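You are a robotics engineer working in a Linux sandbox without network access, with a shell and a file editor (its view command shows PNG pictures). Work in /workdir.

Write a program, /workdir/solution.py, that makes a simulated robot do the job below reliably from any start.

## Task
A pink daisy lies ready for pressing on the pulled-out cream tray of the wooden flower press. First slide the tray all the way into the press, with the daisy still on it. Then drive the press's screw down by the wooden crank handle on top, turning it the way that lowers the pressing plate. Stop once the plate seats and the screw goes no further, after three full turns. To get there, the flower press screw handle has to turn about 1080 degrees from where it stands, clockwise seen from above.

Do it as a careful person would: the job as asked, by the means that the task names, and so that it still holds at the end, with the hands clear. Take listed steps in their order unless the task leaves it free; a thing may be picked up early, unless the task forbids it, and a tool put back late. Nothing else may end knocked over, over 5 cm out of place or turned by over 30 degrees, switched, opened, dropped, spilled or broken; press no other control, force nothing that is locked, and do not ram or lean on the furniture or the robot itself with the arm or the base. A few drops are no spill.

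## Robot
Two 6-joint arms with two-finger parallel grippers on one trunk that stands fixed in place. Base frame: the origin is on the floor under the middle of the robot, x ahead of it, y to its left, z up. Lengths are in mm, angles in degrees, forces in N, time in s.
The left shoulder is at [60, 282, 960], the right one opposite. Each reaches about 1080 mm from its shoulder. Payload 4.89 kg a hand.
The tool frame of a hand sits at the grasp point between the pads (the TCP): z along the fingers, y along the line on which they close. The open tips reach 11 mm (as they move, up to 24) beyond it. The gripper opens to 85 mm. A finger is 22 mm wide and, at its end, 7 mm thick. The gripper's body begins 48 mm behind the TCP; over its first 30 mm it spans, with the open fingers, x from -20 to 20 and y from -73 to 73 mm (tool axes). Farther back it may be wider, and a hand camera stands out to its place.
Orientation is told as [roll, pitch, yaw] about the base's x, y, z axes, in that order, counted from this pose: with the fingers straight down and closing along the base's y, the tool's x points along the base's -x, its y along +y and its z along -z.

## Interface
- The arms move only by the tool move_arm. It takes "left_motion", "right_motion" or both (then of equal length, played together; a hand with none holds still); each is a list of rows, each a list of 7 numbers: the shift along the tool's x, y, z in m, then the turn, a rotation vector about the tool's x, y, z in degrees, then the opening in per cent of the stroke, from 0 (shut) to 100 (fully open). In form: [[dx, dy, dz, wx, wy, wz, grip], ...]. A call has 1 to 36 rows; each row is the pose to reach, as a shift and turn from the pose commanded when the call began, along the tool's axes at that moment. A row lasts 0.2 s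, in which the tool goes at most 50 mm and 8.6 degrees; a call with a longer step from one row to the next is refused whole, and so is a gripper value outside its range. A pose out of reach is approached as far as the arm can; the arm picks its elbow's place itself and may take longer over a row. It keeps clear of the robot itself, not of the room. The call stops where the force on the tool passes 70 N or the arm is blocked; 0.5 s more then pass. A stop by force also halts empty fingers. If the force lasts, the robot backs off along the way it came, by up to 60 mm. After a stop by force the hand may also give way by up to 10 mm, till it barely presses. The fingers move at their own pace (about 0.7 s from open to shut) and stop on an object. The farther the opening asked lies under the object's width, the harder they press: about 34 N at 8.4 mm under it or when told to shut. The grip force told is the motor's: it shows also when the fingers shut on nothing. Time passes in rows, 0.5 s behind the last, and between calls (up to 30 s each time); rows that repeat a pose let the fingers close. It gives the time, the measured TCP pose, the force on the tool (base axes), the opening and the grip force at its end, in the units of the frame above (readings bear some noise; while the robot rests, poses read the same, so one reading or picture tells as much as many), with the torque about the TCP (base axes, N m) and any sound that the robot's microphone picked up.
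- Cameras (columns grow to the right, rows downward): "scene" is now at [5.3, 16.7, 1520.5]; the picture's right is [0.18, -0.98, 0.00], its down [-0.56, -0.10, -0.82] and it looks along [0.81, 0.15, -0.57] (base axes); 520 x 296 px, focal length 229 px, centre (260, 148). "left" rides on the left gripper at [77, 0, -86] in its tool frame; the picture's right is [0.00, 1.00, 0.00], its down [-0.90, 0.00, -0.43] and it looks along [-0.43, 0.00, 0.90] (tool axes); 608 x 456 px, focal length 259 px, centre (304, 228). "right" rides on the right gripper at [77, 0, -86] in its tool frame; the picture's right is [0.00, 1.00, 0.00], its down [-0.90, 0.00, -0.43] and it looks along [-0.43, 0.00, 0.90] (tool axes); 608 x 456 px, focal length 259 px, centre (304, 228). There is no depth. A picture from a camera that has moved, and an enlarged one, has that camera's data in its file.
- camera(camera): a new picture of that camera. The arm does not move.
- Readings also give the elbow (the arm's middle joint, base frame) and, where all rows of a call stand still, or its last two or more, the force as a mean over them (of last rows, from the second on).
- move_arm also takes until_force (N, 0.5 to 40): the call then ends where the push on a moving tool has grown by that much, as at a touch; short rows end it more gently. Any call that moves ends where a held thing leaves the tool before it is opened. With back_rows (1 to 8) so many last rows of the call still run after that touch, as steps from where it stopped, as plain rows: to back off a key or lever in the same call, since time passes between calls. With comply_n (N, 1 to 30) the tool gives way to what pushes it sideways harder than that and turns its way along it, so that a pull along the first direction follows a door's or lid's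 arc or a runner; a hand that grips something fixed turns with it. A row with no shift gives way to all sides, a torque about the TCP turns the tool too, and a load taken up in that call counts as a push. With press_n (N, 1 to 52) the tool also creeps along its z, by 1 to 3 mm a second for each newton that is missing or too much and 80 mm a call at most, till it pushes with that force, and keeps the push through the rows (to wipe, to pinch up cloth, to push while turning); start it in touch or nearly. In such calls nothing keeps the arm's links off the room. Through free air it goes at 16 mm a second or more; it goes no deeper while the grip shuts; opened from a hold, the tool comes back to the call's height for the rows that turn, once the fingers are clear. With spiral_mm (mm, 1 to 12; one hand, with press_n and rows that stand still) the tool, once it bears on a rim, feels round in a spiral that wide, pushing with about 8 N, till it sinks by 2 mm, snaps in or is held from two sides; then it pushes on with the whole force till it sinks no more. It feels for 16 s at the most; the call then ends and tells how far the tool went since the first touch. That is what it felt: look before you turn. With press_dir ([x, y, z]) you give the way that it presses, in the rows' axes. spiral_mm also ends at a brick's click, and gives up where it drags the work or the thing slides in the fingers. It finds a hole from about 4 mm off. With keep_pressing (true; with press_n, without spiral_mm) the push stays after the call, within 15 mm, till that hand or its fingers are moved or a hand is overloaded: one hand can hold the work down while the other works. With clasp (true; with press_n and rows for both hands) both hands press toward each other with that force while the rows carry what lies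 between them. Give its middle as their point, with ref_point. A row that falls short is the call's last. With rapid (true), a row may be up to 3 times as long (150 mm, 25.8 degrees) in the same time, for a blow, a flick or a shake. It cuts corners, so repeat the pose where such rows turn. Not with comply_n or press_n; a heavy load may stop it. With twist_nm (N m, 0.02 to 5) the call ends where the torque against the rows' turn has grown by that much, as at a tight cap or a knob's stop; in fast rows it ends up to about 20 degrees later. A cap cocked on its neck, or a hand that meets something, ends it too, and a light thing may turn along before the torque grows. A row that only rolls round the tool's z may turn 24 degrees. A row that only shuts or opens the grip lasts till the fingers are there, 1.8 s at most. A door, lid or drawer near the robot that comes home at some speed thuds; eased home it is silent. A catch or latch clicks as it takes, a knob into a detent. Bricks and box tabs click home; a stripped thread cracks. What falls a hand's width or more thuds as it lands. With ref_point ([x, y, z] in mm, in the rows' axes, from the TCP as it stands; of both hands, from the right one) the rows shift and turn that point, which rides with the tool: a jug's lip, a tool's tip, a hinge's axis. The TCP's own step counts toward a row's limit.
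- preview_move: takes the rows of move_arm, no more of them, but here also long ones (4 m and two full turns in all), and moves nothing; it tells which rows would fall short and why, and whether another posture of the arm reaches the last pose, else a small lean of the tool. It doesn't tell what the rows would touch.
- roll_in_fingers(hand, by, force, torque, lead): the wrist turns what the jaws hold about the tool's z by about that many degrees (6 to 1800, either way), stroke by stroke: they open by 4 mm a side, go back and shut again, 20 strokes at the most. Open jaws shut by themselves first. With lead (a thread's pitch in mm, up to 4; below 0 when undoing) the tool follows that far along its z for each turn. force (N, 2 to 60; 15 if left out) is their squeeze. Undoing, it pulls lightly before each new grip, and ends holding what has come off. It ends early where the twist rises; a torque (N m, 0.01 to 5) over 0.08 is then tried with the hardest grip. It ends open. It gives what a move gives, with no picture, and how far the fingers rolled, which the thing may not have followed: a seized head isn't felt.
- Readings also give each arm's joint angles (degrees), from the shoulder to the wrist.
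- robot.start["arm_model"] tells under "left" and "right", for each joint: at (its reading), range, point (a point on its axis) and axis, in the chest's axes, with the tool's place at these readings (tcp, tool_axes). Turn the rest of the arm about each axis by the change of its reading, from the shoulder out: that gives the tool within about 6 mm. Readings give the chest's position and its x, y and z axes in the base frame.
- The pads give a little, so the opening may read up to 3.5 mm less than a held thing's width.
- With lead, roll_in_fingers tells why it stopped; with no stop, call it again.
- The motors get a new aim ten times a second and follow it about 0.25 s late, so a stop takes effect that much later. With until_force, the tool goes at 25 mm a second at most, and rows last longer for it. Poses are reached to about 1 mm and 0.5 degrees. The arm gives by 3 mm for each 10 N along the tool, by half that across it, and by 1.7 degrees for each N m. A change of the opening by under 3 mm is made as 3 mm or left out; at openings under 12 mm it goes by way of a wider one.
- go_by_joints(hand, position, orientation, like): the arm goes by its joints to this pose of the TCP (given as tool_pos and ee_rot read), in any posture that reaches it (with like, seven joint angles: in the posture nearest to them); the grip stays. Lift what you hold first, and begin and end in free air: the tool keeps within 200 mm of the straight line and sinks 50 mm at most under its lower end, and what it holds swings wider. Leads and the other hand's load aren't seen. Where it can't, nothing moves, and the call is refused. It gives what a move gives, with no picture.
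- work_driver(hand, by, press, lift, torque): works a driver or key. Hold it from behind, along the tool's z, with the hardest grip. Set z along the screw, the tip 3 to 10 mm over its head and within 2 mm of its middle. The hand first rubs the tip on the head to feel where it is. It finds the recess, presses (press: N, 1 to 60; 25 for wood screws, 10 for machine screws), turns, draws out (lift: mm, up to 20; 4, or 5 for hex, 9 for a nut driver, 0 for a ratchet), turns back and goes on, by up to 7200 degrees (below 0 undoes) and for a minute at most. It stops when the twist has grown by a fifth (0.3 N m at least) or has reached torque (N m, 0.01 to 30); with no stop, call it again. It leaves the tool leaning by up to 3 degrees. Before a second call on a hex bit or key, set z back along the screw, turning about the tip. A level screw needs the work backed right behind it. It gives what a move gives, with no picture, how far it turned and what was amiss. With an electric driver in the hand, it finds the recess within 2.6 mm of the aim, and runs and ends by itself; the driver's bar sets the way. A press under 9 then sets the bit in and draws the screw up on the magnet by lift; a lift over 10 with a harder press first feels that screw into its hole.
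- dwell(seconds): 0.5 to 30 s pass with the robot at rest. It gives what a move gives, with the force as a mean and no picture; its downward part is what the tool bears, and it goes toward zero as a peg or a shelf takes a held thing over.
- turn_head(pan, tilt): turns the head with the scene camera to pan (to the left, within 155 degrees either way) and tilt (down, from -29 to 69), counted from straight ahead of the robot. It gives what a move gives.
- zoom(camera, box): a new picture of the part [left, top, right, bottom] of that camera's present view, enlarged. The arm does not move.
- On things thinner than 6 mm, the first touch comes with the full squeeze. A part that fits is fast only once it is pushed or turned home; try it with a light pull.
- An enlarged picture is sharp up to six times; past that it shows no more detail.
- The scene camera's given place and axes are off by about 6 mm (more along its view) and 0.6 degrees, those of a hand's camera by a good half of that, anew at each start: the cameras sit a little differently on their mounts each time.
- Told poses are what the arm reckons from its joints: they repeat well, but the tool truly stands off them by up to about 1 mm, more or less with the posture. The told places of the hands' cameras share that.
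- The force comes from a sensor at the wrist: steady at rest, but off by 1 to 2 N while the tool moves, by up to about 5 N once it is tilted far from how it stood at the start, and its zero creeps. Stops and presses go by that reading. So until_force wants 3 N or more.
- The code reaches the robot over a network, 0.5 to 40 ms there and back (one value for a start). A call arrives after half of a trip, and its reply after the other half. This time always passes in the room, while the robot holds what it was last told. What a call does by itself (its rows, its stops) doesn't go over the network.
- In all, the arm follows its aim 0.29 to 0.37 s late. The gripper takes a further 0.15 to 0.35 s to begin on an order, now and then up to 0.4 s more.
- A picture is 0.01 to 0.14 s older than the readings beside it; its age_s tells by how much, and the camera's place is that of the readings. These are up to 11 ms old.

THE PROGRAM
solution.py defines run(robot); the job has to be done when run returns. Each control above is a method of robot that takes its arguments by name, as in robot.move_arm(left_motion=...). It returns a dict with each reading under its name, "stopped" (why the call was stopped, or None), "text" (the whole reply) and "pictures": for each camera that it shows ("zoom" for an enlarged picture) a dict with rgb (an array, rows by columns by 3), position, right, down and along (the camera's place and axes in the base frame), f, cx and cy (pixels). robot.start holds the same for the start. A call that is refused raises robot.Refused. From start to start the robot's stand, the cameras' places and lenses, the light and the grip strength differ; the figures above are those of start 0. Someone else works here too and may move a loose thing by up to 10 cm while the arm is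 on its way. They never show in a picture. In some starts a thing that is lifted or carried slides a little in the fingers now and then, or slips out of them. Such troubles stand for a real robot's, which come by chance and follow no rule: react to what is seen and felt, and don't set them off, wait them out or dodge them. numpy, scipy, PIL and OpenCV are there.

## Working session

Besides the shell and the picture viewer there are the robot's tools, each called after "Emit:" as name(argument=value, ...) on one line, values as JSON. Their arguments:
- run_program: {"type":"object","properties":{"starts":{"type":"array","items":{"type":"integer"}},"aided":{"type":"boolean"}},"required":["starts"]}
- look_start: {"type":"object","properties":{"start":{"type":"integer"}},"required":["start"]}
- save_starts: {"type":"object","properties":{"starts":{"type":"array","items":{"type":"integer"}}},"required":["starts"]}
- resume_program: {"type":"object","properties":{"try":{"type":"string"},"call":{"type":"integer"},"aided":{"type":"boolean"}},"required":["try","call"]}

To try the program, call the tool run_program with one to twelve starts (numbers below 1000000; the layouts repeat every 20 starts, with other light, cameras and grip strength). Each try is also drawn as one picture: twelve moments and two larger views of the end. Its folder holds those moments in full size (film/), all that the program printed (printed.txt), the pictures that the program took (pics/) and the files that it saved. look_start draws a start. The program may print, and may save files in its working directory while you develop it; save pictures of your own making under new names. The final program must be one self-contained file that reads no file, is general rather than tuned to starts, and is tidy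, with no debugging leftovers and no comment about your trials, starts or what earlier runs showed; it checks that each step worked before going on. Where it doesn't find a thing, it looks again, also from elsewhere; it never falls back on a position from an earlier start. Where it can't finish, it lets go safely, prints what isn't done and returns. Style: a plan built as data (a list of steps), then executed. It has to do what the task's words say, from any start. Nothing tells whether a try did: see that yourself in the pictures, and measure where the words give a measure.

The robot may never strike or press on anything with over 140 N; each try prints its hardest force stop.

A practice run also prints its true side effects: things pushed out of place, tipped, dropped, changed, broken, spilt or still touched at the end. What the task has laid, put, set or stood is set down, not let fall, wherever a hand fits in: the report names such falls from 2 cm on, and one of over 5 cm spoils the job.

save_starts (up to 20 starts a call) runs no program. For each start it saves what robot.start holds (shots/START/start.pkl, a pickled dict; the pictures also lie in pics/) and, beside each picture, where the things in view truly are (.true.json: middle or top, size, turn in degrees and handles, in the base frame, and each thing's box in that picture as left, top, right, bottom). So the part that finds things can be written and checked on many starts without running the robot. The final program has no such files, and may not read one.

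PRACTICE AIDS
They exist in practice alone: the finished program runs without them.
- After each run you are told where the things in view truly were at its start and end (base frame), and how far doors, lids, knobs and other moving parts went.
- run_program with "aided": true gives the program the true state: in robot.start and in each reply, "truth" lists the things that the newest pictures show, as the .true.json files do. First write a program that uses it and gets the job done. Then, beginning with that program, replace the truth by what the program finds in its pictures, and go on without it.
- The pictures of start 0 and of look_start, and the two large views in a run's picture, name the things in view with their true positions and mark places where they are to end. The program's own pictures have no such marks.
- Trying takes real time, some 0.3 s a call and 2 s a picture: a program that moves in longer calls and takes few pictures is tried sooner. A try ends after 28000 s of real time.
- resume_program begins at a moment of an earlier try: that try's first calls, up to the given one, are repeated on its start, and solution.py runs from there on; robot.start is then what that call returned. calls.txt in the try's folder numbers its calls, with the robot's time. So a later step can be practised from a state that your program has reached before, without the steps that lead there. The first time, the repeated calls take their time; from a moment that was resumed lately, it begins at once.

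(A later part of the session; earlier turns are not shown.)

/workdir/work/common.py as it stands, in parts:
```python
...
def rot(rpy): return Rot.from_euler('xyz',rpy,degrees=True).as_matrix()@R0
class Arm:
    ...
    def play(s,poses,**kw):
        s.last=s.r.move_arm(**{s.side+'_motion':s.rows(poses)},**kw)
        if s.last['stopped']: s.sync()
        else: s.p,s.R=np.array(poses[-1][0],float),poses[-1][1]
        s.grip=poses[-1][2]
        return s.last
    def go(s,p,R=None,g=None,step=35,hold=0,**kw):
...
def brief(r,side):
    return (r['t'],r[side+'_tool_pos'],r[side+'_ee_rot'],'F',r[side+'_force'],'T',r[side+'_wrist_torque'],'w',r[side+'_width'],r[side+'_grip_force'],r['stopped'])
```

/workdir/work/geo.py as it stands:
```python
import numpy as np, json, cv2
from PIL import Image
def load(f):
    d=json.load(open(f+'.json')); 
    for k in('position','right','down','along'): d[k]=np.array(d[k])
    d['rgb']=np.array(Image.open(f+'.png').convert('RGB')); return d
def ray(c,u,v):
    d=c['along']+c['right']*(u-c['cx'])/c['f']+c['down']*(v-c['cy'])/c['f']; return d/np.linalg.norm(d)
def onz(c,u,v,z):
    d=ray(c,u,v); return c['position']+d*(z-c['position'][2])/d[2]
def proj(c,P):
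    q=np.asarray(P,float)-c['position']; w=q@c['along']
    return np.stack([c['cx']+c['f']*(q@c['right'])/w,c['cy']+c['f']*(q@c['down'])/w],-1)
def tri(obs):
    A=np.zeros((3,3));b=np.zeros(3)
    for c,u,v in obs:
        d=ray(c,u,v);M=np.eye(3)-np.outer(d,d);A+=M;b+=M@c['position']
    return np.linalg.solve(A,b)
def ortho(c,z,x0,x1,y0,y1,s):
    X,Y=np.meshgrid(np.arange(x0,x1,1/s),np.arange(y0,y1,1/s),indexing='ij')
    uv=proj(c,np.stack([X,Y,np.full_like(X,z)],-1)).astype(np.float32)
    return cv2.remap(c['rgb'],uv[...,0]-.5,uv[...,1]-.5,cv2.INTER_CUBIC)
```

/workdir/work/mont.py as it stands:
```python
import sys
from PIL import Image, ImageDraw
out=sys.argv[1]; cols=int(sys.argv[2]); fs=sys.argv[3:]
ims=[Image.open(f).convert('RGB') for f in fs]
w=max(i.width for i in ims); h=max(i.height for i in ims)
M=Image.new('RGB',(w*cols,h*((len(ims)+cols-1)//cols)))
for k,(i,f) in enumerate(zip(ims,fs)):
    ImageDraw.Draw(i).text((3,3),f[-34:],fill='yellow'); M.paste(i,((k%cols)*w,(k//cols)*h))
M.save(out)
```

View /workdir/work/m.png

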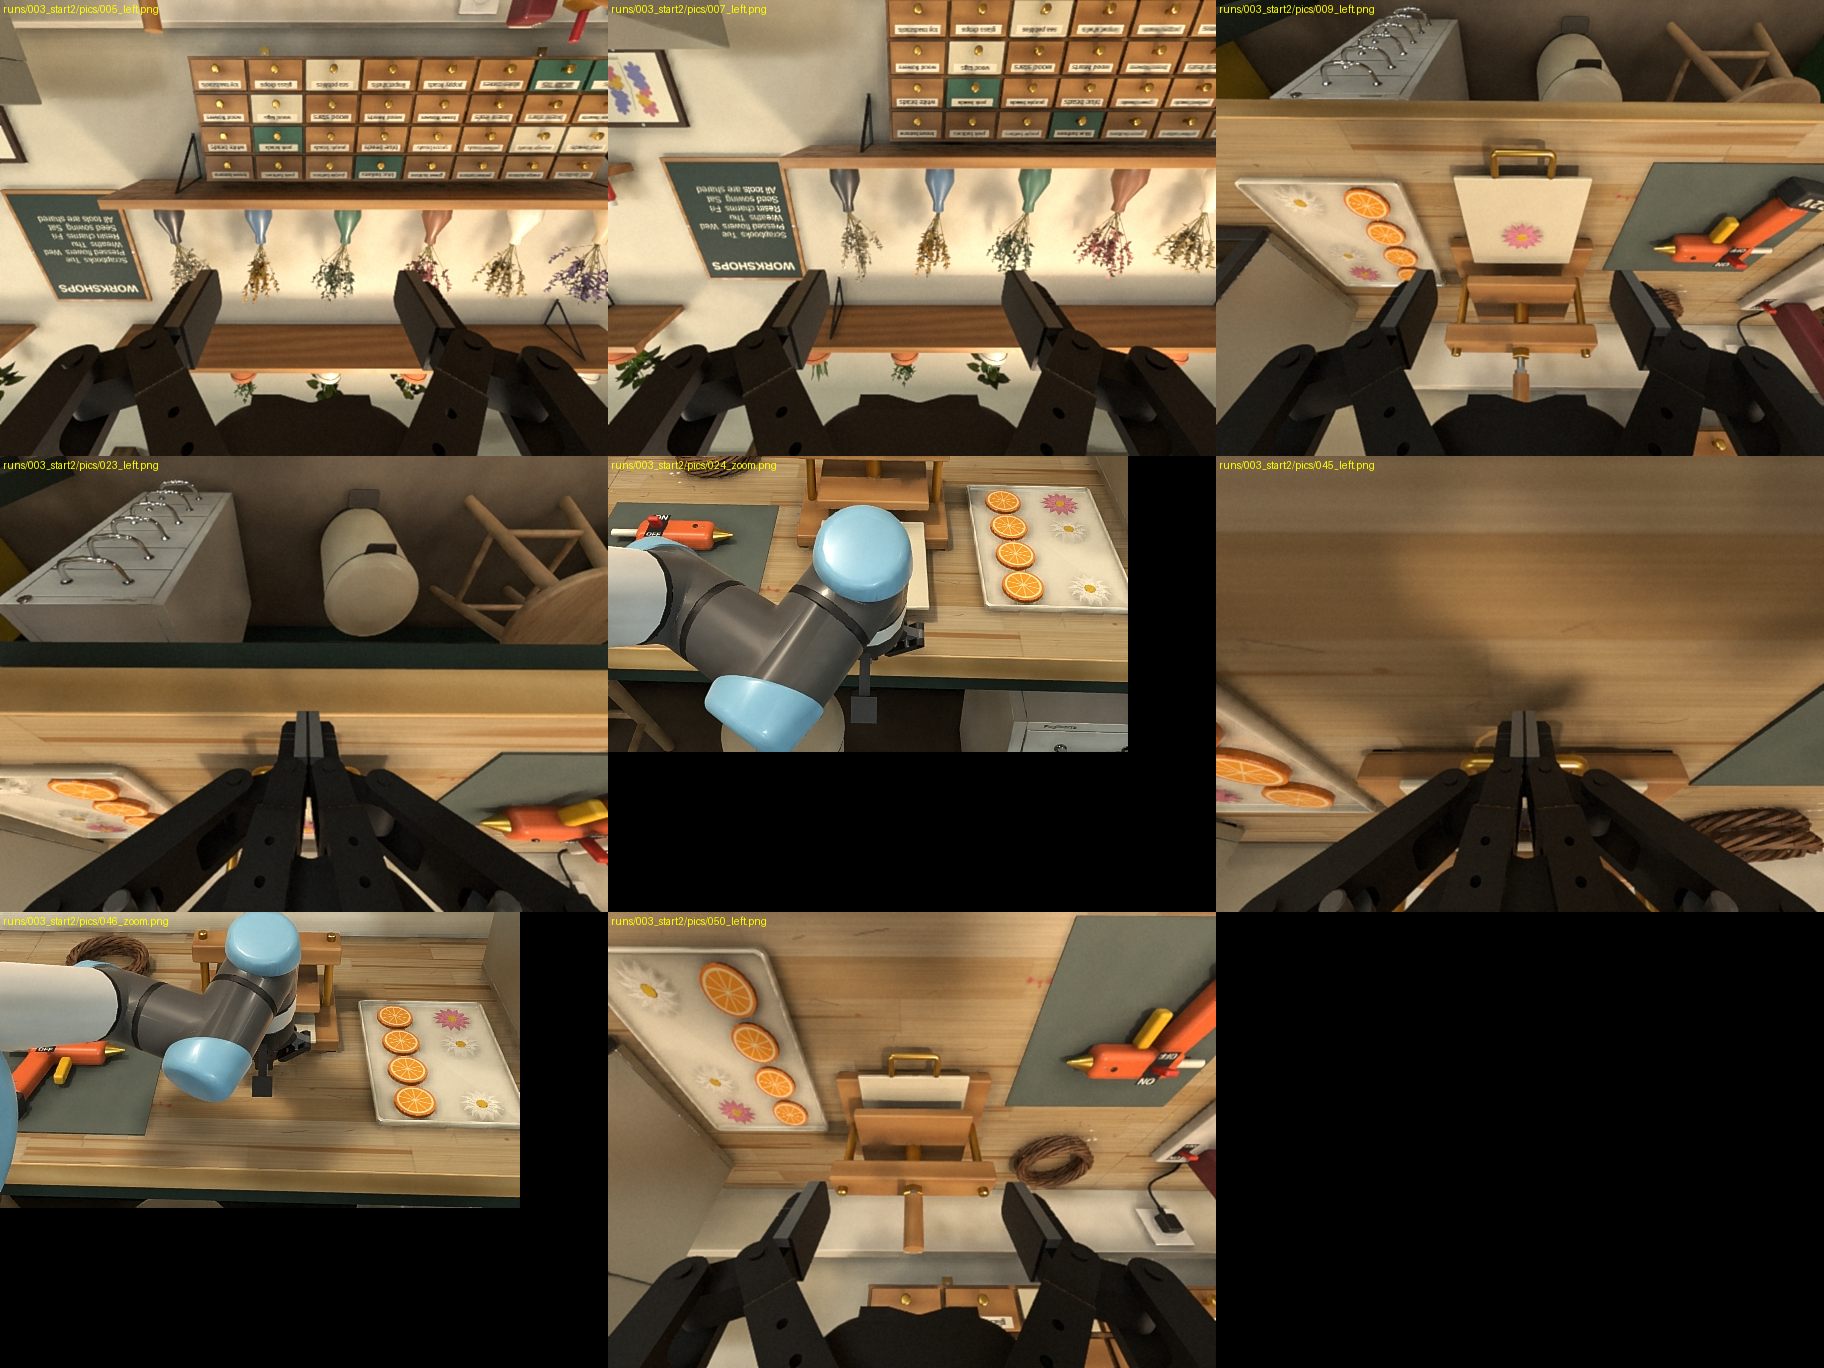

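```bash
cd /workdir; python3 - <<'EOF'
import sys; sys.path.insert(0,'work')
from geo import *
P='runs/003_start2/pics/'
a=load(P+'005_left'); b=load(P+'007_left')
print('shelf corner',tri([(a,98,208),(b,783-608,167)]))
print('knob',tri([(a,211,137),(b,919-608,89)]))
print('cab corner',tri([(a,207,181),(b,892-608,140)]))
EOF
cat work/common.py > solution.py; cat >> solution.py <<'EOF'
def truth(r):
    return {t['name']:t for t in r.get('truth',[])}
def show(robot,tag):
    r=robot.camera(camera='scene'); T=truth(r)
    print(tag,{n[13:]:(t['centre'],t.get('now'),t.get('yaw'),t.get('pivot')) for n,t in T.items() if 'press' in n})
    return T
def run(robot):
    T=truth(robot.start)
    pv=np.array(T['flower press screw handle']['pivot']); print(pv)
    robot.turn_head(pan=2,tilt=35)
    L=Arm(robot,'left'); R=Arm(robot,'right')
    r=R.go([350,-300,1320])
    r=L.go([pv[0]-300,pv[1],1150],rot([0,-25,0]),g=0)
    r=L.go([pv[0]-305,pv[1],938],step=25,hold=2); print(brief(r,'left'))
    r=L.go([pv[0]-165,pv[1],938],step=8,hold=2,until_force=5); print(brief(r,'left'))
    r=L.go([pv[0]-135,pv[1],938],step=1,until_force=4); print(r['text'])
    r=L.go(L.p+[-30,0,0],step=10); print(brief(r,'left'))
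    r=L.go(L.p+[-10,0,250],rot([0,-30,0]),g=60); robot.camera(camera='left')
    T=show(robot,'pushed')
    pv=np.array(T['flower press screw handle']['pivot']); print(pv)
    c=lambda a: pv+[-60*np.cos(np.radians(a)),60*np.sin(np.radians(a)),47]
    r=L.go(c(0)+[-25,0,43]); robot.camera(camera='left')
    r=L.go(c(0),step=8,hold=2,until_force=5); print(brief(r,'left')); robot.camera(camera='left')
    r=L.go(c(0),g=0,hold=2); print(brief(r,'left')); robot.camera(camera='left')
    for a in range(0,360,30):
        r=L.play([(c(a+k),L.R,0) for k in (5,10,15,20,25,30)]); print(a+30,brief(r,'left'))
        if a%90==60: show(robot,a+30); robot.camera(camera='left')
        if r['stopped']: break
    r=L.go(L.p,g=60,hold=2)
    r=L.go(L.p+[-50,0,90]); show(robot,'end')
EOF
```

```text
shelf corner [ 938.69692171 -285.41033393 1443.43321069]
knob [ 928.73521869   11.76674279 1287.77835028]
cab corner [1016.04691963  -47.25541716 1397.56281298]
```

Emit:
run_program(starts=[0], aided=true)

```text
start 0: the program ran to its end; ended at 55 s after 39 calls; force stops 0; side effects: none; picture: runs/004_start0/film.png
truly, at the start (base frame, mm): flower press blotter tray middle [544.0, 20.0, 929.0], slid to 130.0 (shut 0.0, open 130.0); flower press screw handle middle [651.0, 20.0, 1102.0], turned to 0.0 degrees (shut 0.0, open 1080.0); glue gun power switch middle [604.0, 330.0, 946.0], turned to -22.0 degrees (shut -22.0, open 22.0); glue gun trigger middle [564.0, 301.0, 919.0], slid to -0.0 (shut 0.0, open 12.0); glue gun middle [553.0, 311.0, 919.0], turned -90.0 degrees; wax melter lever middle [640.0, 548.0, 1105.0], turned to -0.0 degrees (shut 0.0, open 35.0); silicone mat middle [584.0, 300.0, 901.0], turned -90.0 degrees; dehydrator heat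 dial middle [581.0, -415.0, 1178.0], turned to 0.0 degrees (shut 0.0, open 120.0); pink daisy middle [564.0, 20.0, 934.0], turned -180.0 degrees; flower press platen middle [694.0, 20.0, 967.0], slid to 0.0 (shut 0.0, open 24.0); flower press middle [694.0, 20.0, 977.0], turned -90.0 degrees; orange slice middle [529.0, -185.0, 907.0], turned -180.0 degrees
truly, at the end (base frame, mm): flower press blotter tray middle [653.0, 21.0, 929.0], slid to 1.2 (shut 0.0, open 130.0); flower press screw handle middle [630.0, 18.0, 1102.0], turned to 352.2 degrees (shut 0.0, open 1080.0); flower press platen middle [673.0, 18.0, 959.0], slid to 7.7 (shut 0.0, open 24.0); flower press middle [673.0, 18.0, 977.0], turned -98.0 degrees; dehydrator heat dial middle [581.0, -415.0, 1178.0], turned to 0.0 degrees (shut 0.0, open 120.0); orange slice middle [592.0, -185.0, 907.0], turned -180.0 degrees; orange slice middle [529.0, -185.0, 907.0], turned -180.0 degrees; orange slice middle [655.0, -185.0, 907.0], turned -180.0 degrees; findings chest wood flowers drawer middle [957.0, 9.0, 1216.0], slid to 0.0 (shut 0.0, open 90.0); findings chest toy toadstools drawer middle [957.0, 9.0, 1148.0], slid to 0.0 (shut 0.0, open 90.0); findings chest white beads drawer middle [957.0, 9.0, 1284.0], slid to 0.0 (shut 0.0, open 90.0); orange slice middle [718.0, -185.0, 907.0], turned -180.0 degrees; findings chest wood tags drawer middle [957.0, 135.0, 1216.0], slid to 0.0 (shut 0.0, open 90.0); findings chest glass drops drawer middle [957.0, 135.0, 1148.0], slid to 0.0 (shut 0.0, open 90.0); white dish middle [624.0, -230.0, 906.0], turned -90.0 degrees; findings chest pink beads drawer middle [957.0, 135.0, 1284.0], slid to 0.0 (shut 0.0, open 90.0)
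truly, parts that move: flower press blotter tray slides from 0 (shut) to 130 (open) mm: 130 at the start, -0 to 130 on the way, 1.2 at the end; flower press screw handle turns from 0 (shut) to 1080 (open) degrees: 0 at the start, 0 to 352.2 on the way, 352.2 at the end; glue gun power switch turns from -22 (shut) to 22 (open) degrees: -22 at the start, -22 to -22 on the way, -22 at the end; glue gun trigger slides from 0 (shut) to 12 (open) mm: -0 at the start, -0 to -0 on the way, -0 at the end; wax melter lever turns from 0 (shut) to 35 (open) degrees: -0 at the start, -0 to -0 on the way, -0 at the end; dehydrator heat dial turns from 0 (shut) to 120 (open) degrees: 0 at the start, 0 to 0 on the way, 0 at the end; flower press platen slides from 0 (shut) to 24 (open) mm: 0 at the start, 0 to 7.7 on the way, 7.7 at the end; dehydrator door turns from 0 (shut) to 105 (open) degrees: 0 at the start, 0 to 0 on the way, 0 at the end
, 0.11, -0.35], 'w', 19.5, 33.7, None)
90 (34.2, [692.2, 79.0, 1118.7], [0.0, -29.9, -0.8], 'F', [-4.1, 1.0, -0.6], 'T', [-0.05, 0.21, -0.31], 'w', 19.5, 34.1, None)
90 {'blotter tray': ([674.0, 20.0, 929.0], 0.0, None, None), 'screw handle': ([687.0, 63.0, 1102.0], 80.2, None, [694.0, 20.0, 1071.0]), 'platen': ([694.0, 20.0, 965.0], 1.8, None, None), '': ([694.0, 20.0, 977.0], None, -90.0, None)}
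120 (36.1, [724.3, 75.9, 1119.6], [0.2, -30.0, -0.8], 'F', [0.9, 15.4, 0.7], 'T', [-0.14, 0.21, -0.51], 'w', 19.5, 32.7, None)
150 (38.0, [749.1, 53.6, 1117.2], [-0.1, -30.1, -0.4], 'F', [10.1, 10.7, -1.6], 'T', [-0.1, 0.26, -0.26], 'w', 21.6, 28.4, None)
180 (39.8, [759.2, 23.9, 1125.7], [0.1, -30.2, -0.6], 'F', [18.7, 10.7, 12.0], 'T', [0.06, 0.36, -0.43], 'w', 17.9, 26.3, None)
180 {'blotter tray': ([674.0, 5.0, 934.0], 0.0, None, None), 'screw handle': ([722.0, 19.0, 1110.0], 155.4, None, [683.0, 4.0, 1077.0]), 'platen': ([691.0, 3.0, 969.0], 3.4, None, None), '': ([690.0, 3.0, 983.0], None, -95.0, None)}
210 (41.7, [750.9, -9.3, 1129.8], [-0.1, -30.2, -0.5], 'F', [21.8, 1.5, 19.3], 'T', [0.07, 0.63, -0.39], 'w', 18.4, 26.4, None)
240 (43.6, [726.5, -36.6, 1128.8], [-0.7, -30.0, 0.2], 'F', [17.6, -12.8, 18.4], 'T', [-0.07, 0.66, 0.06], 'w', 19.5, 25.6, None)
270 (45.5, [695.7, -46.8, 1131.3], [-1.3, -30.7, 0.0], 'F', [16.4, -19.0, 19.6], 'T', [-0.26, 0.25, -0.17], 'w', 20.0, 25.8, None)
270 {'blotter tray': ([668.0, 5.0, 942.0], 0.1, None, None), 'screw handle': ([670.0, -32.0, 1120.0], 238.6, None, [658.0, 6.0, 1085.0]), 'platen': ([681.0, 4.0, 979.0], 5.2, None, None), '': ([677.0, 4.0, 994.0], None, -95.0, None)}
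300 (47.3, [665.4, -33.4, 1114.6], [0.1, -30.2, -0.6], 'F', [5.1, -1.9, -8.8], 'T', [-0.03, -0.2, -0.24], 'w', 17.9, 26.1, None)
330 (49.2, [643.9, -11.5, 1115.8], [0.1, -30.2, -0.7], 'F', [9.3, -2.1, -6.2], 'T', [0.01, 0.01, -0.28], 'w', 17.9, 26.1, None)
360 (51.1, [636.3, 17.8, 1116.6], [0.1, -30.1, -0.6], 'F', [11.1, -4.7, -4.0], 'T', [0.01, 0.12, -0.19], 'w', 17.9, 25.8, None)
360 {'blotter tray': ([653.0, 21.0, 929.0], 1.2, None, None), 'screw handle': ([630.0, 18.0, 1102.0], 352.2, None, [673.0, 18.0, 1071.0]), 'platen': ([673.0, 18.0, 959.0], 7.7, None, None), '': ([673.0, 18.0, 978.0], None, -98.0, None)}
end {'blotter tray': ([653.0, 21.0, 929.0], 1.2, None, None), 'screw handle': ([630.0, 18.0, 1102.0], 352.2, None, [673.0, 18.0, 1071.0]), 'platen': ([673.0, 18.0, 959.0], 7.7, None, None), '': ([673.0, 18.0, 977.0], None, -98.0, None)}
```

```bash
cd /workdir; P=runs/004_start0/pics; cut -c1-250 runs/004_start0/printed.txt | head -42; cat runs/004_start0/calls.txt | tr '\n' ';'; python3 work/mont.py work/m.png 3 $(ls $P/*left.png | grep -v 000_) $(ls $P/*scene.png | sed -n 5p)
```

```text
[ 694.   20. 1071.]
(7.9, [388.8, 19.7, 938.3], [0.1, -24.9, 0.2], 'F', [0.9, -0.2, 0.1], 'T', [0.02, 0.14, 0.0], 'w', 0.0, 27.4, None)
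(14.6, [528.4, 19.8, 938.1], [0.1, -24.9, 0.2], 'F', [0.8, -0.2, -0.6], 'T', [0.01, 0.18, -0.03], 'w', 0.0, 27.4, None)
t: 18.7
left_tool_pos: [543.8, 20.3, 937.6]
left_ee_rot: [0.1, -24.9, 0.2]
left_force: [0.2, 0.0, -0.6]
left_wrist_torque: [-0.05, 0.06, -0.03]
left_width: 0.0
left_grip_force: 24.1
left_joint angles: [32.4, 18.6, 0.0, 109.6, 149.5, 103.2, 30.1]
left_elbow: [171.0, 342.1, 1363.0]
right_tool_pos: [349.6, -300.2, 1320.2]
right_ee_rot: [0.1, 0.1, 0.0]
right_force: [0.1, 0.2, 0.4]
right_wrist_torque: [-0.06, 0.01, 0.0]
right_width: 85.1
right_grip_force: 0.1
right_joint angles: [-2.9, -20.8, 0.0, 79.3, 58.4, 89.9, -2.9]
right_elbow: [-90.0, -405.1, 1356.9]
left joints allow a turn about the tool's z of: [200.0, -140.0]
chest position: [-0.0, 0.0, 959.9]
chest axes: [[1.0, 0.0, 0.0], [0.0, 1.0, 0.0], [0.0, 0.0, 1.0]]
head pan, tilt: [2.1, 35.0]
stopped in row 18 (left hand): the force on the tool changed by as much as was asked; the commanded pose now lies on the row's line, as far along as the tool got
(19.9, [513.9, 19.9, 938.0], [0.1, -25.0, 0.2], 'F', [1.1, 0.2, -1.1], 'T', [-0.02, 0.1, -0.05], 'w', 0.0, 27.6, None)
pushed {'blotter tray': ([674.0, 20.0, 929.0], -0.0, None, None), 'screw handle': ([651.0, 20.0, 1102.0], 0.0, None, [694.0, 20.0, 1071.0]), 'platen': ([694.0, 20.0, 967.0], 0.0, None, None), '': ([694.0, 20.0, 977.0], None, -90.0, None)}
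[ 694.   20. 1071.]
(26.7, [633.5, 19.5, 1118.7], [0.0, -30.1, -0.2], 'F', [1.8, 0.4, -0.1], 'T', [-0.06, 0.24, -0.06], 'w', 51.2, 0.1, None)
(28.6, [633.3, 19.9, 1118.6], [0.1, -30.1, -0.2], 'F', [1.8, 2.9, -0.1], 'T', [-0.23, 0.09, -0.24], 'w', 20.0, 33.6, None)
30 (30.5, [641.2, 45.6, 1118.7], [-0.1, -30.2, -0.9], 'F', [1.6, -7.2, -0.3], 'T', [0.03, 0.08, -0.35], 'w', 19.5, 33.1, None)
60 (32.4, [662.3, 68.3, 1118.6], [-0.1, -30.1, -0.9], 'F', [-1.1, -6.3, -0.8], 'T', [-0.03, 0.11, -0.35], 'w', 19.5, 33.7, None)
90 (34.2, [692.2, 79.0, 1118.7], [0.0, -29.9, -0.8], 'F', [-4.1, 1.0, -0.6], 'T', [-0.05, 0.21, -0.31], 'w', 19.5, 34.1, None)
90 {'blotter tray': ([674.0, 20.0, 929.0], 0.0, None, None), 'screw handle': ([687.0, 63.0, 1102.0], 80.2, None, [694.0, 20.0, 1071.0]), 'platen': ([694.0, 20.0, 965.0], 1.8, None, None), '': ([694.0, 20.0, 977.0], None, -90.0, None)}
120 (36.1, [724.3, 75.9, 1119.6], [0.2, -30.0, -0.8], 'F', [0.9, 15.4, 0.7], 'T', [-0.14, 0.21, -0.51], 'w', 19.5, 32.7, None)
150 (38.0, [749.1, 53.6, 1117.2], [-0.1, -30.1, -0.4], 'F', [10.1, 10.7, -1.6], 'T', [-0.1, 0.26, -0.26], 'w', 21.6, 28.4, None)
180 (39.8, [759.2, 23.9, 1125.7], [0.1, -30.2, -0.6], 'F', [18.7, 10.7, 12.0], 'T', [0.06, 0.36, -0.43], 'w', 17.9, 26.3, None)
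180 {'blotter tray': ([674.0, 5.0, 934.0], 0.0, None, None), 'screw handle': ([722.0, 19.0, 1110.0], 155.4, None, [683.0, 4.0, 1077.0]), 'platen': ([691.0, 3.0, 969.0], 3.4, None, None), '': ([690.0, 3.0, 983.0], None, -95.0, None)}
210 (41.7, [750.9, -9.3, 1129.8], [-0.1, -30.2, -0.5], 'F', [21.8, 1.5, 19.3], 'T', [0.07, 0.63, -0.39], 'w', 18.4, 26.4, None)
240 (43.6, [726.5, -36.6, 1128.8], [-0.7, -30.0, 0.2], 'F', [17.6, -12.8, 18.4], 'T', [-0.07, 0.66, 0.06], 'w', 19.5, 25.6, None)
270 (45.5, [695.7, -46.8, 1131.3], [-1.3, -30.7, 0.0], 'F', [16.4, -19.0, 19.6], 'T', [-0.26, 0.25, -0.17], 'w', 20.0, 25.8, None)
270 {'blotter tray': ([668.0, 5.0, 942.0], 0.1, None, None), 'screw handle': ([670.0, -32.0, 1120.0], 238.6, None, [658.0, 6.0, 1085.0]), 'platen': ([681.0, 4.0, 979.0], 5.2, None, None), '': ([677.0, 4.0, 994.0], None, -95.0, None)}
1 1.1 s turn_head;2 2.6 s move_arm;3 5.1 s move_arm;4 7.9 s move_arm;5 14.6 s move_arm;6 18.7 s move_arm;7 19.9 s move_arm;8 22.2 s move_arm;9 22.2 s camera;10 22.2 s camera;11 23.7 s move_arm;12 23.7 s camera;13 26.7 s move_arm;14 26.8 s camera;15 28.6 s move_arm;16 28.6 s camera;17 30.5 s move_arm;18 32.4 s move_arm;19 34.2 s move_arm;20 34.2 s camera;21 34.2 s camera;22 36.1 s move_arm;23 38.0 s move_arm;24 39.8 s move_arm;25 39.8 s camera;26 39.9 s camera;27 41.7 s move_arm;28 43.6 s move_arm;29 45.5 s move_arm;30 45.5 s camera;31 45.5 s camera;32 47.3 s move_arm;33 49.2 s move_arm;34 51.1 s move_arm;35 51.1 s camera;36 51.1 s camera;37 53.4 s move_arm;38 54.6 s move_arm;39 54.6 s camera;
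```

View /workdir/work/m.png

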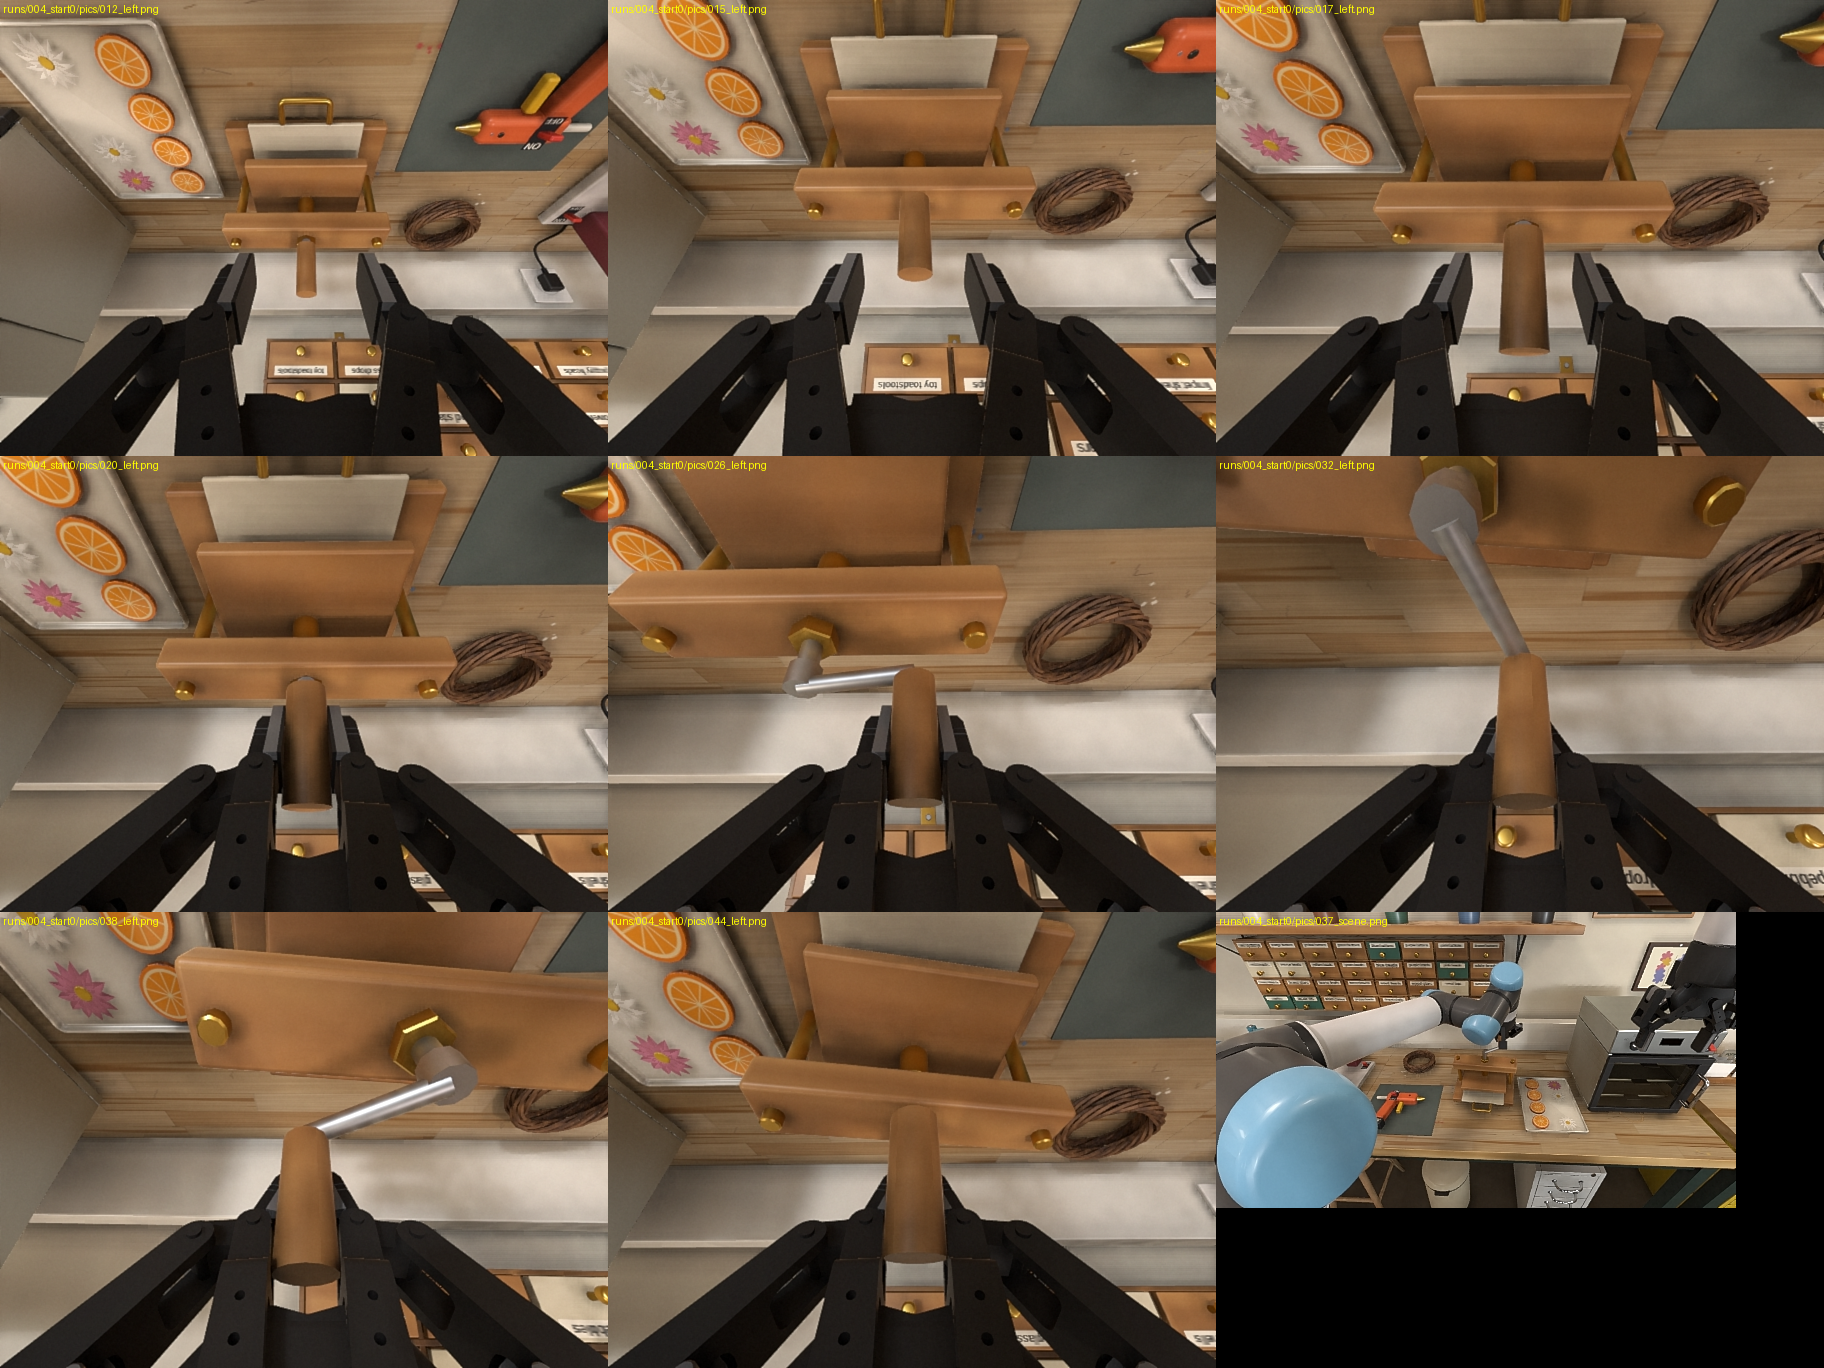

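```bash
cd /workdir; cat work/common.py > solution.py; cat >> solution.py <<'EOF'
def truth(r):
    return {t['name']:t for t in r.get('truth',[])}
def show(robot,tag,cam='scene'):
    r=robot.camera(camera=cam); T=truth(r)
    print(tag,{n[13:]:(t['centre'],t.get('now'),t.get('yaw')) for n,t in T.items() if 'press' in n})
    return T
def run(robot):
    T=truth(robot.start)
    pv=np.array(T['flower press screw handle']['pivot']); print(pv)
    robot.turn_head(pan=2,tilt=35)
    L=Arm(robot,'left'); R=Arm(robot,'right')
    r=R.go([350,-300,1320])
    r=L.go([pv[0]-300,pv[1],1150],rot([0,-25,0]),g=0)
    r=L.go([pv[0]-305,pv[1],938],step=25,hold=2); print(brief(r,'left'))
    r=L.go([pv[0]-165,pv[1],938],step=8,hold=2,until_force=5); print(brief(r,'left'))
    r=L.go([pv[0]-135,pv[1],938],step=1,until_force=4); print(brief(r,'left'))
    r=L.go(L.p+[-30,0,0],step=10); print(brief(r,'left'))
    r=L.go(L.p+[-10,0,50],rot([0,-45,0]),g=100,hold=2); robot.camera(camera='left')
    r=L.go(L.p+[0,0,200],rot([0,-25,0]),g=60); robot.camera(camera='left')
    T=show(robot,'pushed')
    pv=np.array(T['flower press screw handle']['pivot']); print(pv)
    c=lambda a: pv+[-60*np.cos(np.radians(a)),60*np.sin(np.radians(a)),48]
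    psi0=-25
    r=L.go(c(0)+[-20,0,43]); robot.camera(camera='left')
    r=L.go(c(0),step=8,hold=2,until_force=5); print(brief(r,'left'))
    G=38
    r=L.go(c(0),g=G,hold=2); print(brief(r,'left')); robot.camera(camera='left')
    a=0; e=25
    while a<1100:
        n=min(90+e,1100-a); 
        if a<1030<a+n: n=1030-a
        k=int(np.ceil(n/(6 if a<1030 else 2.5)))
        r=L.play([(c(a+d),rot([0,-25,psi0+np.clip(e-d,-55,55)]),G) for d in np.linspace(0,n,k+1)[1:]],until_force=5)
        a+=n; e-=n
        q=np.array(r['left_tool_pos'])-pv
        print(a,round(np.degrees(np.arctan2(q[1],-q[0])),1),brief(r,'left')); show(robot,a)
        if r['stopped']: break
        if e<=-90:
            robot.camera(camera='left')
            r=L.go(L.p,rot([0,-25,psi0]));r=L.go(L.p,rot([0,-25,psi0+55])); e=90; print('  sw',brief(r,'left'))
            robot.camera(camera='left')
    robot.camera(camera='left')
    r=L.go(L.p,g=70,hold=2)
    r=L.go(L.p+[-50,0,90]); show(robot,'end'); robot.camera(camera='left')
    r=L.go([pv[0]-190,pv[1],1150],rot([0,-25,0]),g=100);robot.camera(camera='left')
    r=L.go([pv[0]-190,pv[1],990],rot([0,-45,0]),g=100);robot.camera(camera='left')
    r=L.go([pv[0]-250,pv[1]+200,1200],rot([0,0,0]),g=100)
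EOF
```

```text
(no output)
```

Emit:
run_program(starts=[2], aided=true)

```text
start 2: the program ran to its end; ended at 52 s after 35 calls; force stops 0; side effects: none; picture: runs/005_start2/film.png
truly, at the start (base frame, mm): flower press blotter tray middle [644.0, 20.0, 929.0], slid to 130.0 (shut 0.0, open 130.0); flower press screw handle middle [751.0, 20.0, 1102.0], turned to 0.0 degrees (shut 0.0, open 1080.0)
truly, at the end (base frame, mm): flower press blotter tray middle [774.0, 20.0, 929.0], slid to 0.0 (shut 0.0, open 130.0); flower press screw handle middle [817.0, 56.0, 1102.0], turned to 122.7 degrees (shut 0.0, open 1080.0); glue gun trigger middle [664.0, 301.0, 919.0], slid to -0.0 (shut 0.0, open 12.0); glue gun power switch middle [704.0, 330.0, 946.0], turned to -22.0 degrees (shut -22.0, open 22.0); glue gun middle [653.0, 311.0, 919.0], turned -90.0 degrees; silicone mat middle [684.0, 300.0, 901.0], turned -90.0 degrees; dehydrator heat dial middle [681.0, -415.0, 1178.0], turned to 0.0 degrees (shut 0.0, open 120.0); wax melter lever middle [740.0, 548.0, 1105.0], turned to -0.0 degrees (shut 0.0, open 35.0); flower press platen middle [794.0, 20.0, 964.0], slid to 2.7 (shut 0.0, open 24.0); flower press middle [794.0, 20.0, 977.0], turned -90.0 degrees; pink daisy middle [796.0, 20.0, 934.0], turned 180.0 degrees
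truly, parts that move: flower press blotter tray slides from 0 (shut) to 130 (open) mm: 130 at the start, -0 to 130 on the way, 0 at the end; flower press screw handle turns from 0 (shut) to 1080 (open) degrees: 0 at the start, 0 to 122.7 on the way, 122.7 at the end; dehydrator heat dial turns from 0 (shut) to 120 (open) degrees: 0 at the start, 0 to 0 on the way, 0 at the end; flower press platen slides from 0 (shut) to 24 (open) mm: 0 at the start, 0 to 2.7 on the way, 2.7 at the end; glue gun trigger slides from 0 (shut) to 12 (open) mm: -0 at the start, -0 to -0 on the way, -0 at the end; glue gun power switch turns from -22 (shut) to 22 (open) degrees: -22 at the start, -22 to -22 on the way, -22 at the end; findings chest toy toadstools drawer slides from 0 (shut) to 90 (open) mm: 0 at the start, 0 to 0 on the way, 0 at the end; findings chest wood flowers drawer slides from 0 (shut) to 90 (open) mm: 0 at the start, 0 to 0 on the way, 0 at the end
[ 794.   20. 1071.]
(8.4, [488.5, 19.5, 938.1], [-0.1, -25.0, 0.2], 'F', [0.3, -0.4, 0.0], 'T', [0.03, 0.02, 0.03], 'w', 0.0, 27.4, None)
(15.1, [628.8, 19.6, 938.2], [-0.1, -24.9, 0.3], 'F', [0.1, 0.4, 0.1], 'T', [-0.06, 0.06, -0.03], 'w', 0.0, 27.6, None)
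(19.4, [643.9, 19.6, 937.4], [-0.1, -24.9, 0.2], 'F', [-0.5, 0.2, 0.6], 'T', [-0.07, 0.01, -0.03], 'w', 0.0, 23.9, "stopped in row 19 (left hand): the force on the tool changed by as much as was asked; the commanded pose now lies on the row's line, as far along as the tool got")
(20.7, [614.2, 20.0, 938.0], [-0.1, -25.0, 0.2], 'F', [0.3, 0.2, -0.6], 'T', [-0.03, -0.02, -0.02], 'w', 0.0, 27.1, None)
pushed {'blotter tray': ([774.0, 20.0, 929.0], -0.0, None), 'screw handle': ([751.0, 20.0, 1102.0], 0.0, None), 'platen': ([794.0, 20.0, 967.0], 0.0, None), '': ([794.0, 20.0, 977.0], None, -90.0)}
[ 794.   20. 1071.]
(29.1, [733.6, 19.8, 1119.8], [-0.1, -25.2, -0.3], 'F', [-0.4, 0.4, 0.7], 'T', [-0.07, -0.02, -0.03], 'w', 51.2, 0.0, None)
(30.8, [733.6, 19.8, 1119.8], [-0.1, -25.2, -0.3], 'F', [-0.4, 0.6, 0.5], 'T', [-0.1, -0.04, -0.04], 'w', 32.5, 0.0, None)
115 114.4 (36.4, [818.6, 74.2, 1120.0], [0.1, -24.9, -80.2], 'F', [-0.1, -0.3, 0.3], 'T', [0.03, 0.13, -0.04], 'w', 32.5, 0.5, None)
115 {'blotter tray': ([774.0, 20.0, 929.0], 0.0, None), 'screw handle': ([807.0, 61.0, 1102.0], 107.4, None), 'platen': ([794.0, 20.0, 965.0], 2.3, None), '': ([794.0, 20.0, 977.0], None, -90.0)}
  sw (41.1, [819.5, 74.0, 1119.8], [-0.1, -25.1, 29.8], 'F', [0.2, -0.3, -0.1], 'T', [0.05, -0.01, 0.01], 'w', 32.5, 0.0, None)
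295 124.1 (42.5, [827.5, 69.5, 1119.5], [0.0, -25.1, 29.6], 'F', [1.0, 0.5, -0.7], 'T', [-0.05, 0.06, 0.0], 'w', 32.5, 0.1, "stopped in row 3 (left hand): the force on the tool changed by as much as was asked; the commanded pose now lies on the row's line, as far along as the tool got")
295 {'blotter tray': ([774.0, 20.0, 929.0], 0.0, None), 'screw handle': ([817.0, 56.0, 1102.0], 122.7, None), 'platen': ([794.0, 20.0, 964.0], 2.7, None), '': ([794.0, 20.0, 977.0], None, -90.0)}
end {'blotter tray': ([774.0, 20.0, 929.0], 0.0, None), 'screw handle': ([817.0, 56.0, 1102.0], 122.7, None), 'platen': ([794.0, 20.0, 964.0], 2.7, None), '': ([794.0, 20.0, 977.0], None, -90.0)}
```

```bash
cd /workdir; D=$(ls -d runs/* | tail -1); cut -c1-230 $D/printed.txt; ls $D/pics/*left.png
```

```text
[ 794.   20. 1071.]
(8.4, [488.5, 19.5, 938.1], [-0.1, -25.0, 0.2], 'F', [0.3, -0.4, 0.0], 'T', [0.03, 0.02, 0.03], 'w', 0.0, 27.4, None)
(15.1, [628.8, 19.6, 938.2], [-0.1, -24.9, 0.3], 'F', [0.1, 0.4, 0.1], 'T', [-0.06, 0.06, -0.03], 'w', 0.0, 27.6, None)
(19.4, [643.9, 19.6, 937.4], [-0.1, -24.9, 0.2], 'F', [-0.5, 0.2, 0.6], 'T', [-0.07, 0.01, -0.03], 'w', 0.0, 23.9, "stopped in row 19 (left hand): the force on the tool changed by as much as was asked; the commanded pose now lies 
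(20.7, [614.2, 20.0, 938.0], [-0.1, -25.0, 0.2], 'F', [0.3, 0.2, -0.6], 'T', [-0.03, -0.02, -0.02], 'w', 0.0, 27.1, None)
pushed {'blotter tray': ([774.0, 20.0, 929.0], -0.0, None), 'screw handle': ([751.0, 20.0, 1102.0], 0.0, None), 'platen': ([794.0, 20.0, 967.0], 0.0, None), '': ([794.0, 20.0, 977.0], None, -90.0)}
[ 794.   20. 1071.]
(29.1, [733.6, 19.8, 1119.8], [-0.1, -25.2, -0.3], 'F', [-0.4, 0.4, 0.7], 'T', [-0.07, -0.02, -0.03], 'w', 51.2, 0.0, None)
(30.8, [733.6, 19.8, 1119.8], [-0.1, -25.2, -0.3], 'F', [-0.4, 0.6, 0.5], 'T', [-0.1, -0.04, -0.04], 'w', 32.5, 0.0, None)
115 114.4 (36.4, [818.6, 74.2, 1120.0], [0.1, -24.9, -80.2], 'F', [-0.1, -0.3, 0.3], 'T', [0.03, 0.13, -0.04], 'w', 32.5, 0.5, None)
115 {'blotter tray': ([774.0, 20.0, 929.0], 0.0, None), 'screw handle': ([807.0, 61.0, 1102.0], 107.4, None), 'platen': ([794.0, 20.0, 965.0], 2.3, None), '': ([794.0, 20.0, 977.0], None, -90.0)}
  sw (41.1, [819.5, 74.0, 1119.8], [-0.1, -25.1, 29.8], 'F', [0.2, -0.3, -0.1], 'T', [0.05, -0.01, 0.01], 'w', 32.5, 0.0, None)
295 124.1 (42.5, [827.5, 69.5, 1119.5], [0.0, -25.1, 29.6], 'F', [1.0, 0.5, -0.7], 'T', [-0.05, 0.06, 0.0], 'w', 32.5, 0.1, "stopped in row 3 (left hand): the force on the tool changed by as much as was asked; the commanded pose n
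295 {'blotter tray': ([774.0, 20.0, 929.0], 0.0, None), 'screw handle': ([817.0, 56.0, 1102.0], 122.7, None), 'platen': ([794.0, 20.0, 964.0], 2.7, None), '': ([794.0, 20.0, 977.0], None, -90.0)}
end {'blotter tray': ([774.0, 20.0, 929.0], 0.0, None), 'screw handle': ([817.0, 56.0, 1102.0], 122.7, None), 'platen': ([794.0, 20.0, 964.0], 2.7, None), '': ([794.0, 20.0, 977.0], None, -90.0)}
runs/005_start2/pics/000_left.png
runs/005_start2/pics/012_left.png
runs/005_start2/pics/014_left.png
runs/005_start2/pics/017_left.png
runs/005_start2/pics/021_left.png
runs/005_start2/pics/025_left.png
runs/005_start2/pics/028_left.png
runs/005_start2/pics/032_left.png
runs/005_start2/pics/036_left.png
runs/005_start2/pics/038_left.png
runs/005_start2/pics/040_left.png
```

```bash
cd /workdir; P=runs/005_start2/pics; python3 work/mont.py work/m.png 3 $P/012_left.png $P/014_left.png $P/017_left.png $P/021_left.png $P/025_left.png $P/028_left.png $P/036_left.png $P/038_left.png $P/040_left.png; cat runs/005_start2/calls.txt | tr '\n' ';'
```

```text
1 1.3 s turn_head;2 3.2 s move_arm;3 5.5 s move_arm;4 8.4 s move_arm;5 15.1 s move_arm;6 19.4 s move_arm;7 20.7 s move_arm;8 22.4 s move_arm;9 22.5 s camera;10 24.4 s move_arm;11 24.4 s camera;12 24.5 s camera;13 26.0 s move_arm;14 26.0 s camera;15 29.1 s move_arm;16 30.8 s move_arm;17 30.8 s camera;18 36.4 s move_arm;19 36.4 s camera;20 36.4 s camera;21 38.8 s move_arm;22 41.1 s move_arm;23 41.1 s camera;24 42.5 s move_arm;25 42.5 s camera;26 42.6 s camera;27 44.3 s move_arm;28 45.6 s move_arm;29 45.7 s camera;30 45.7 s camera;31 47.6 s move_arm;32 47.7 s camera;33 49.4 s move_arm;34 49.4 s camera;35 52.0 s move_arm;
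```

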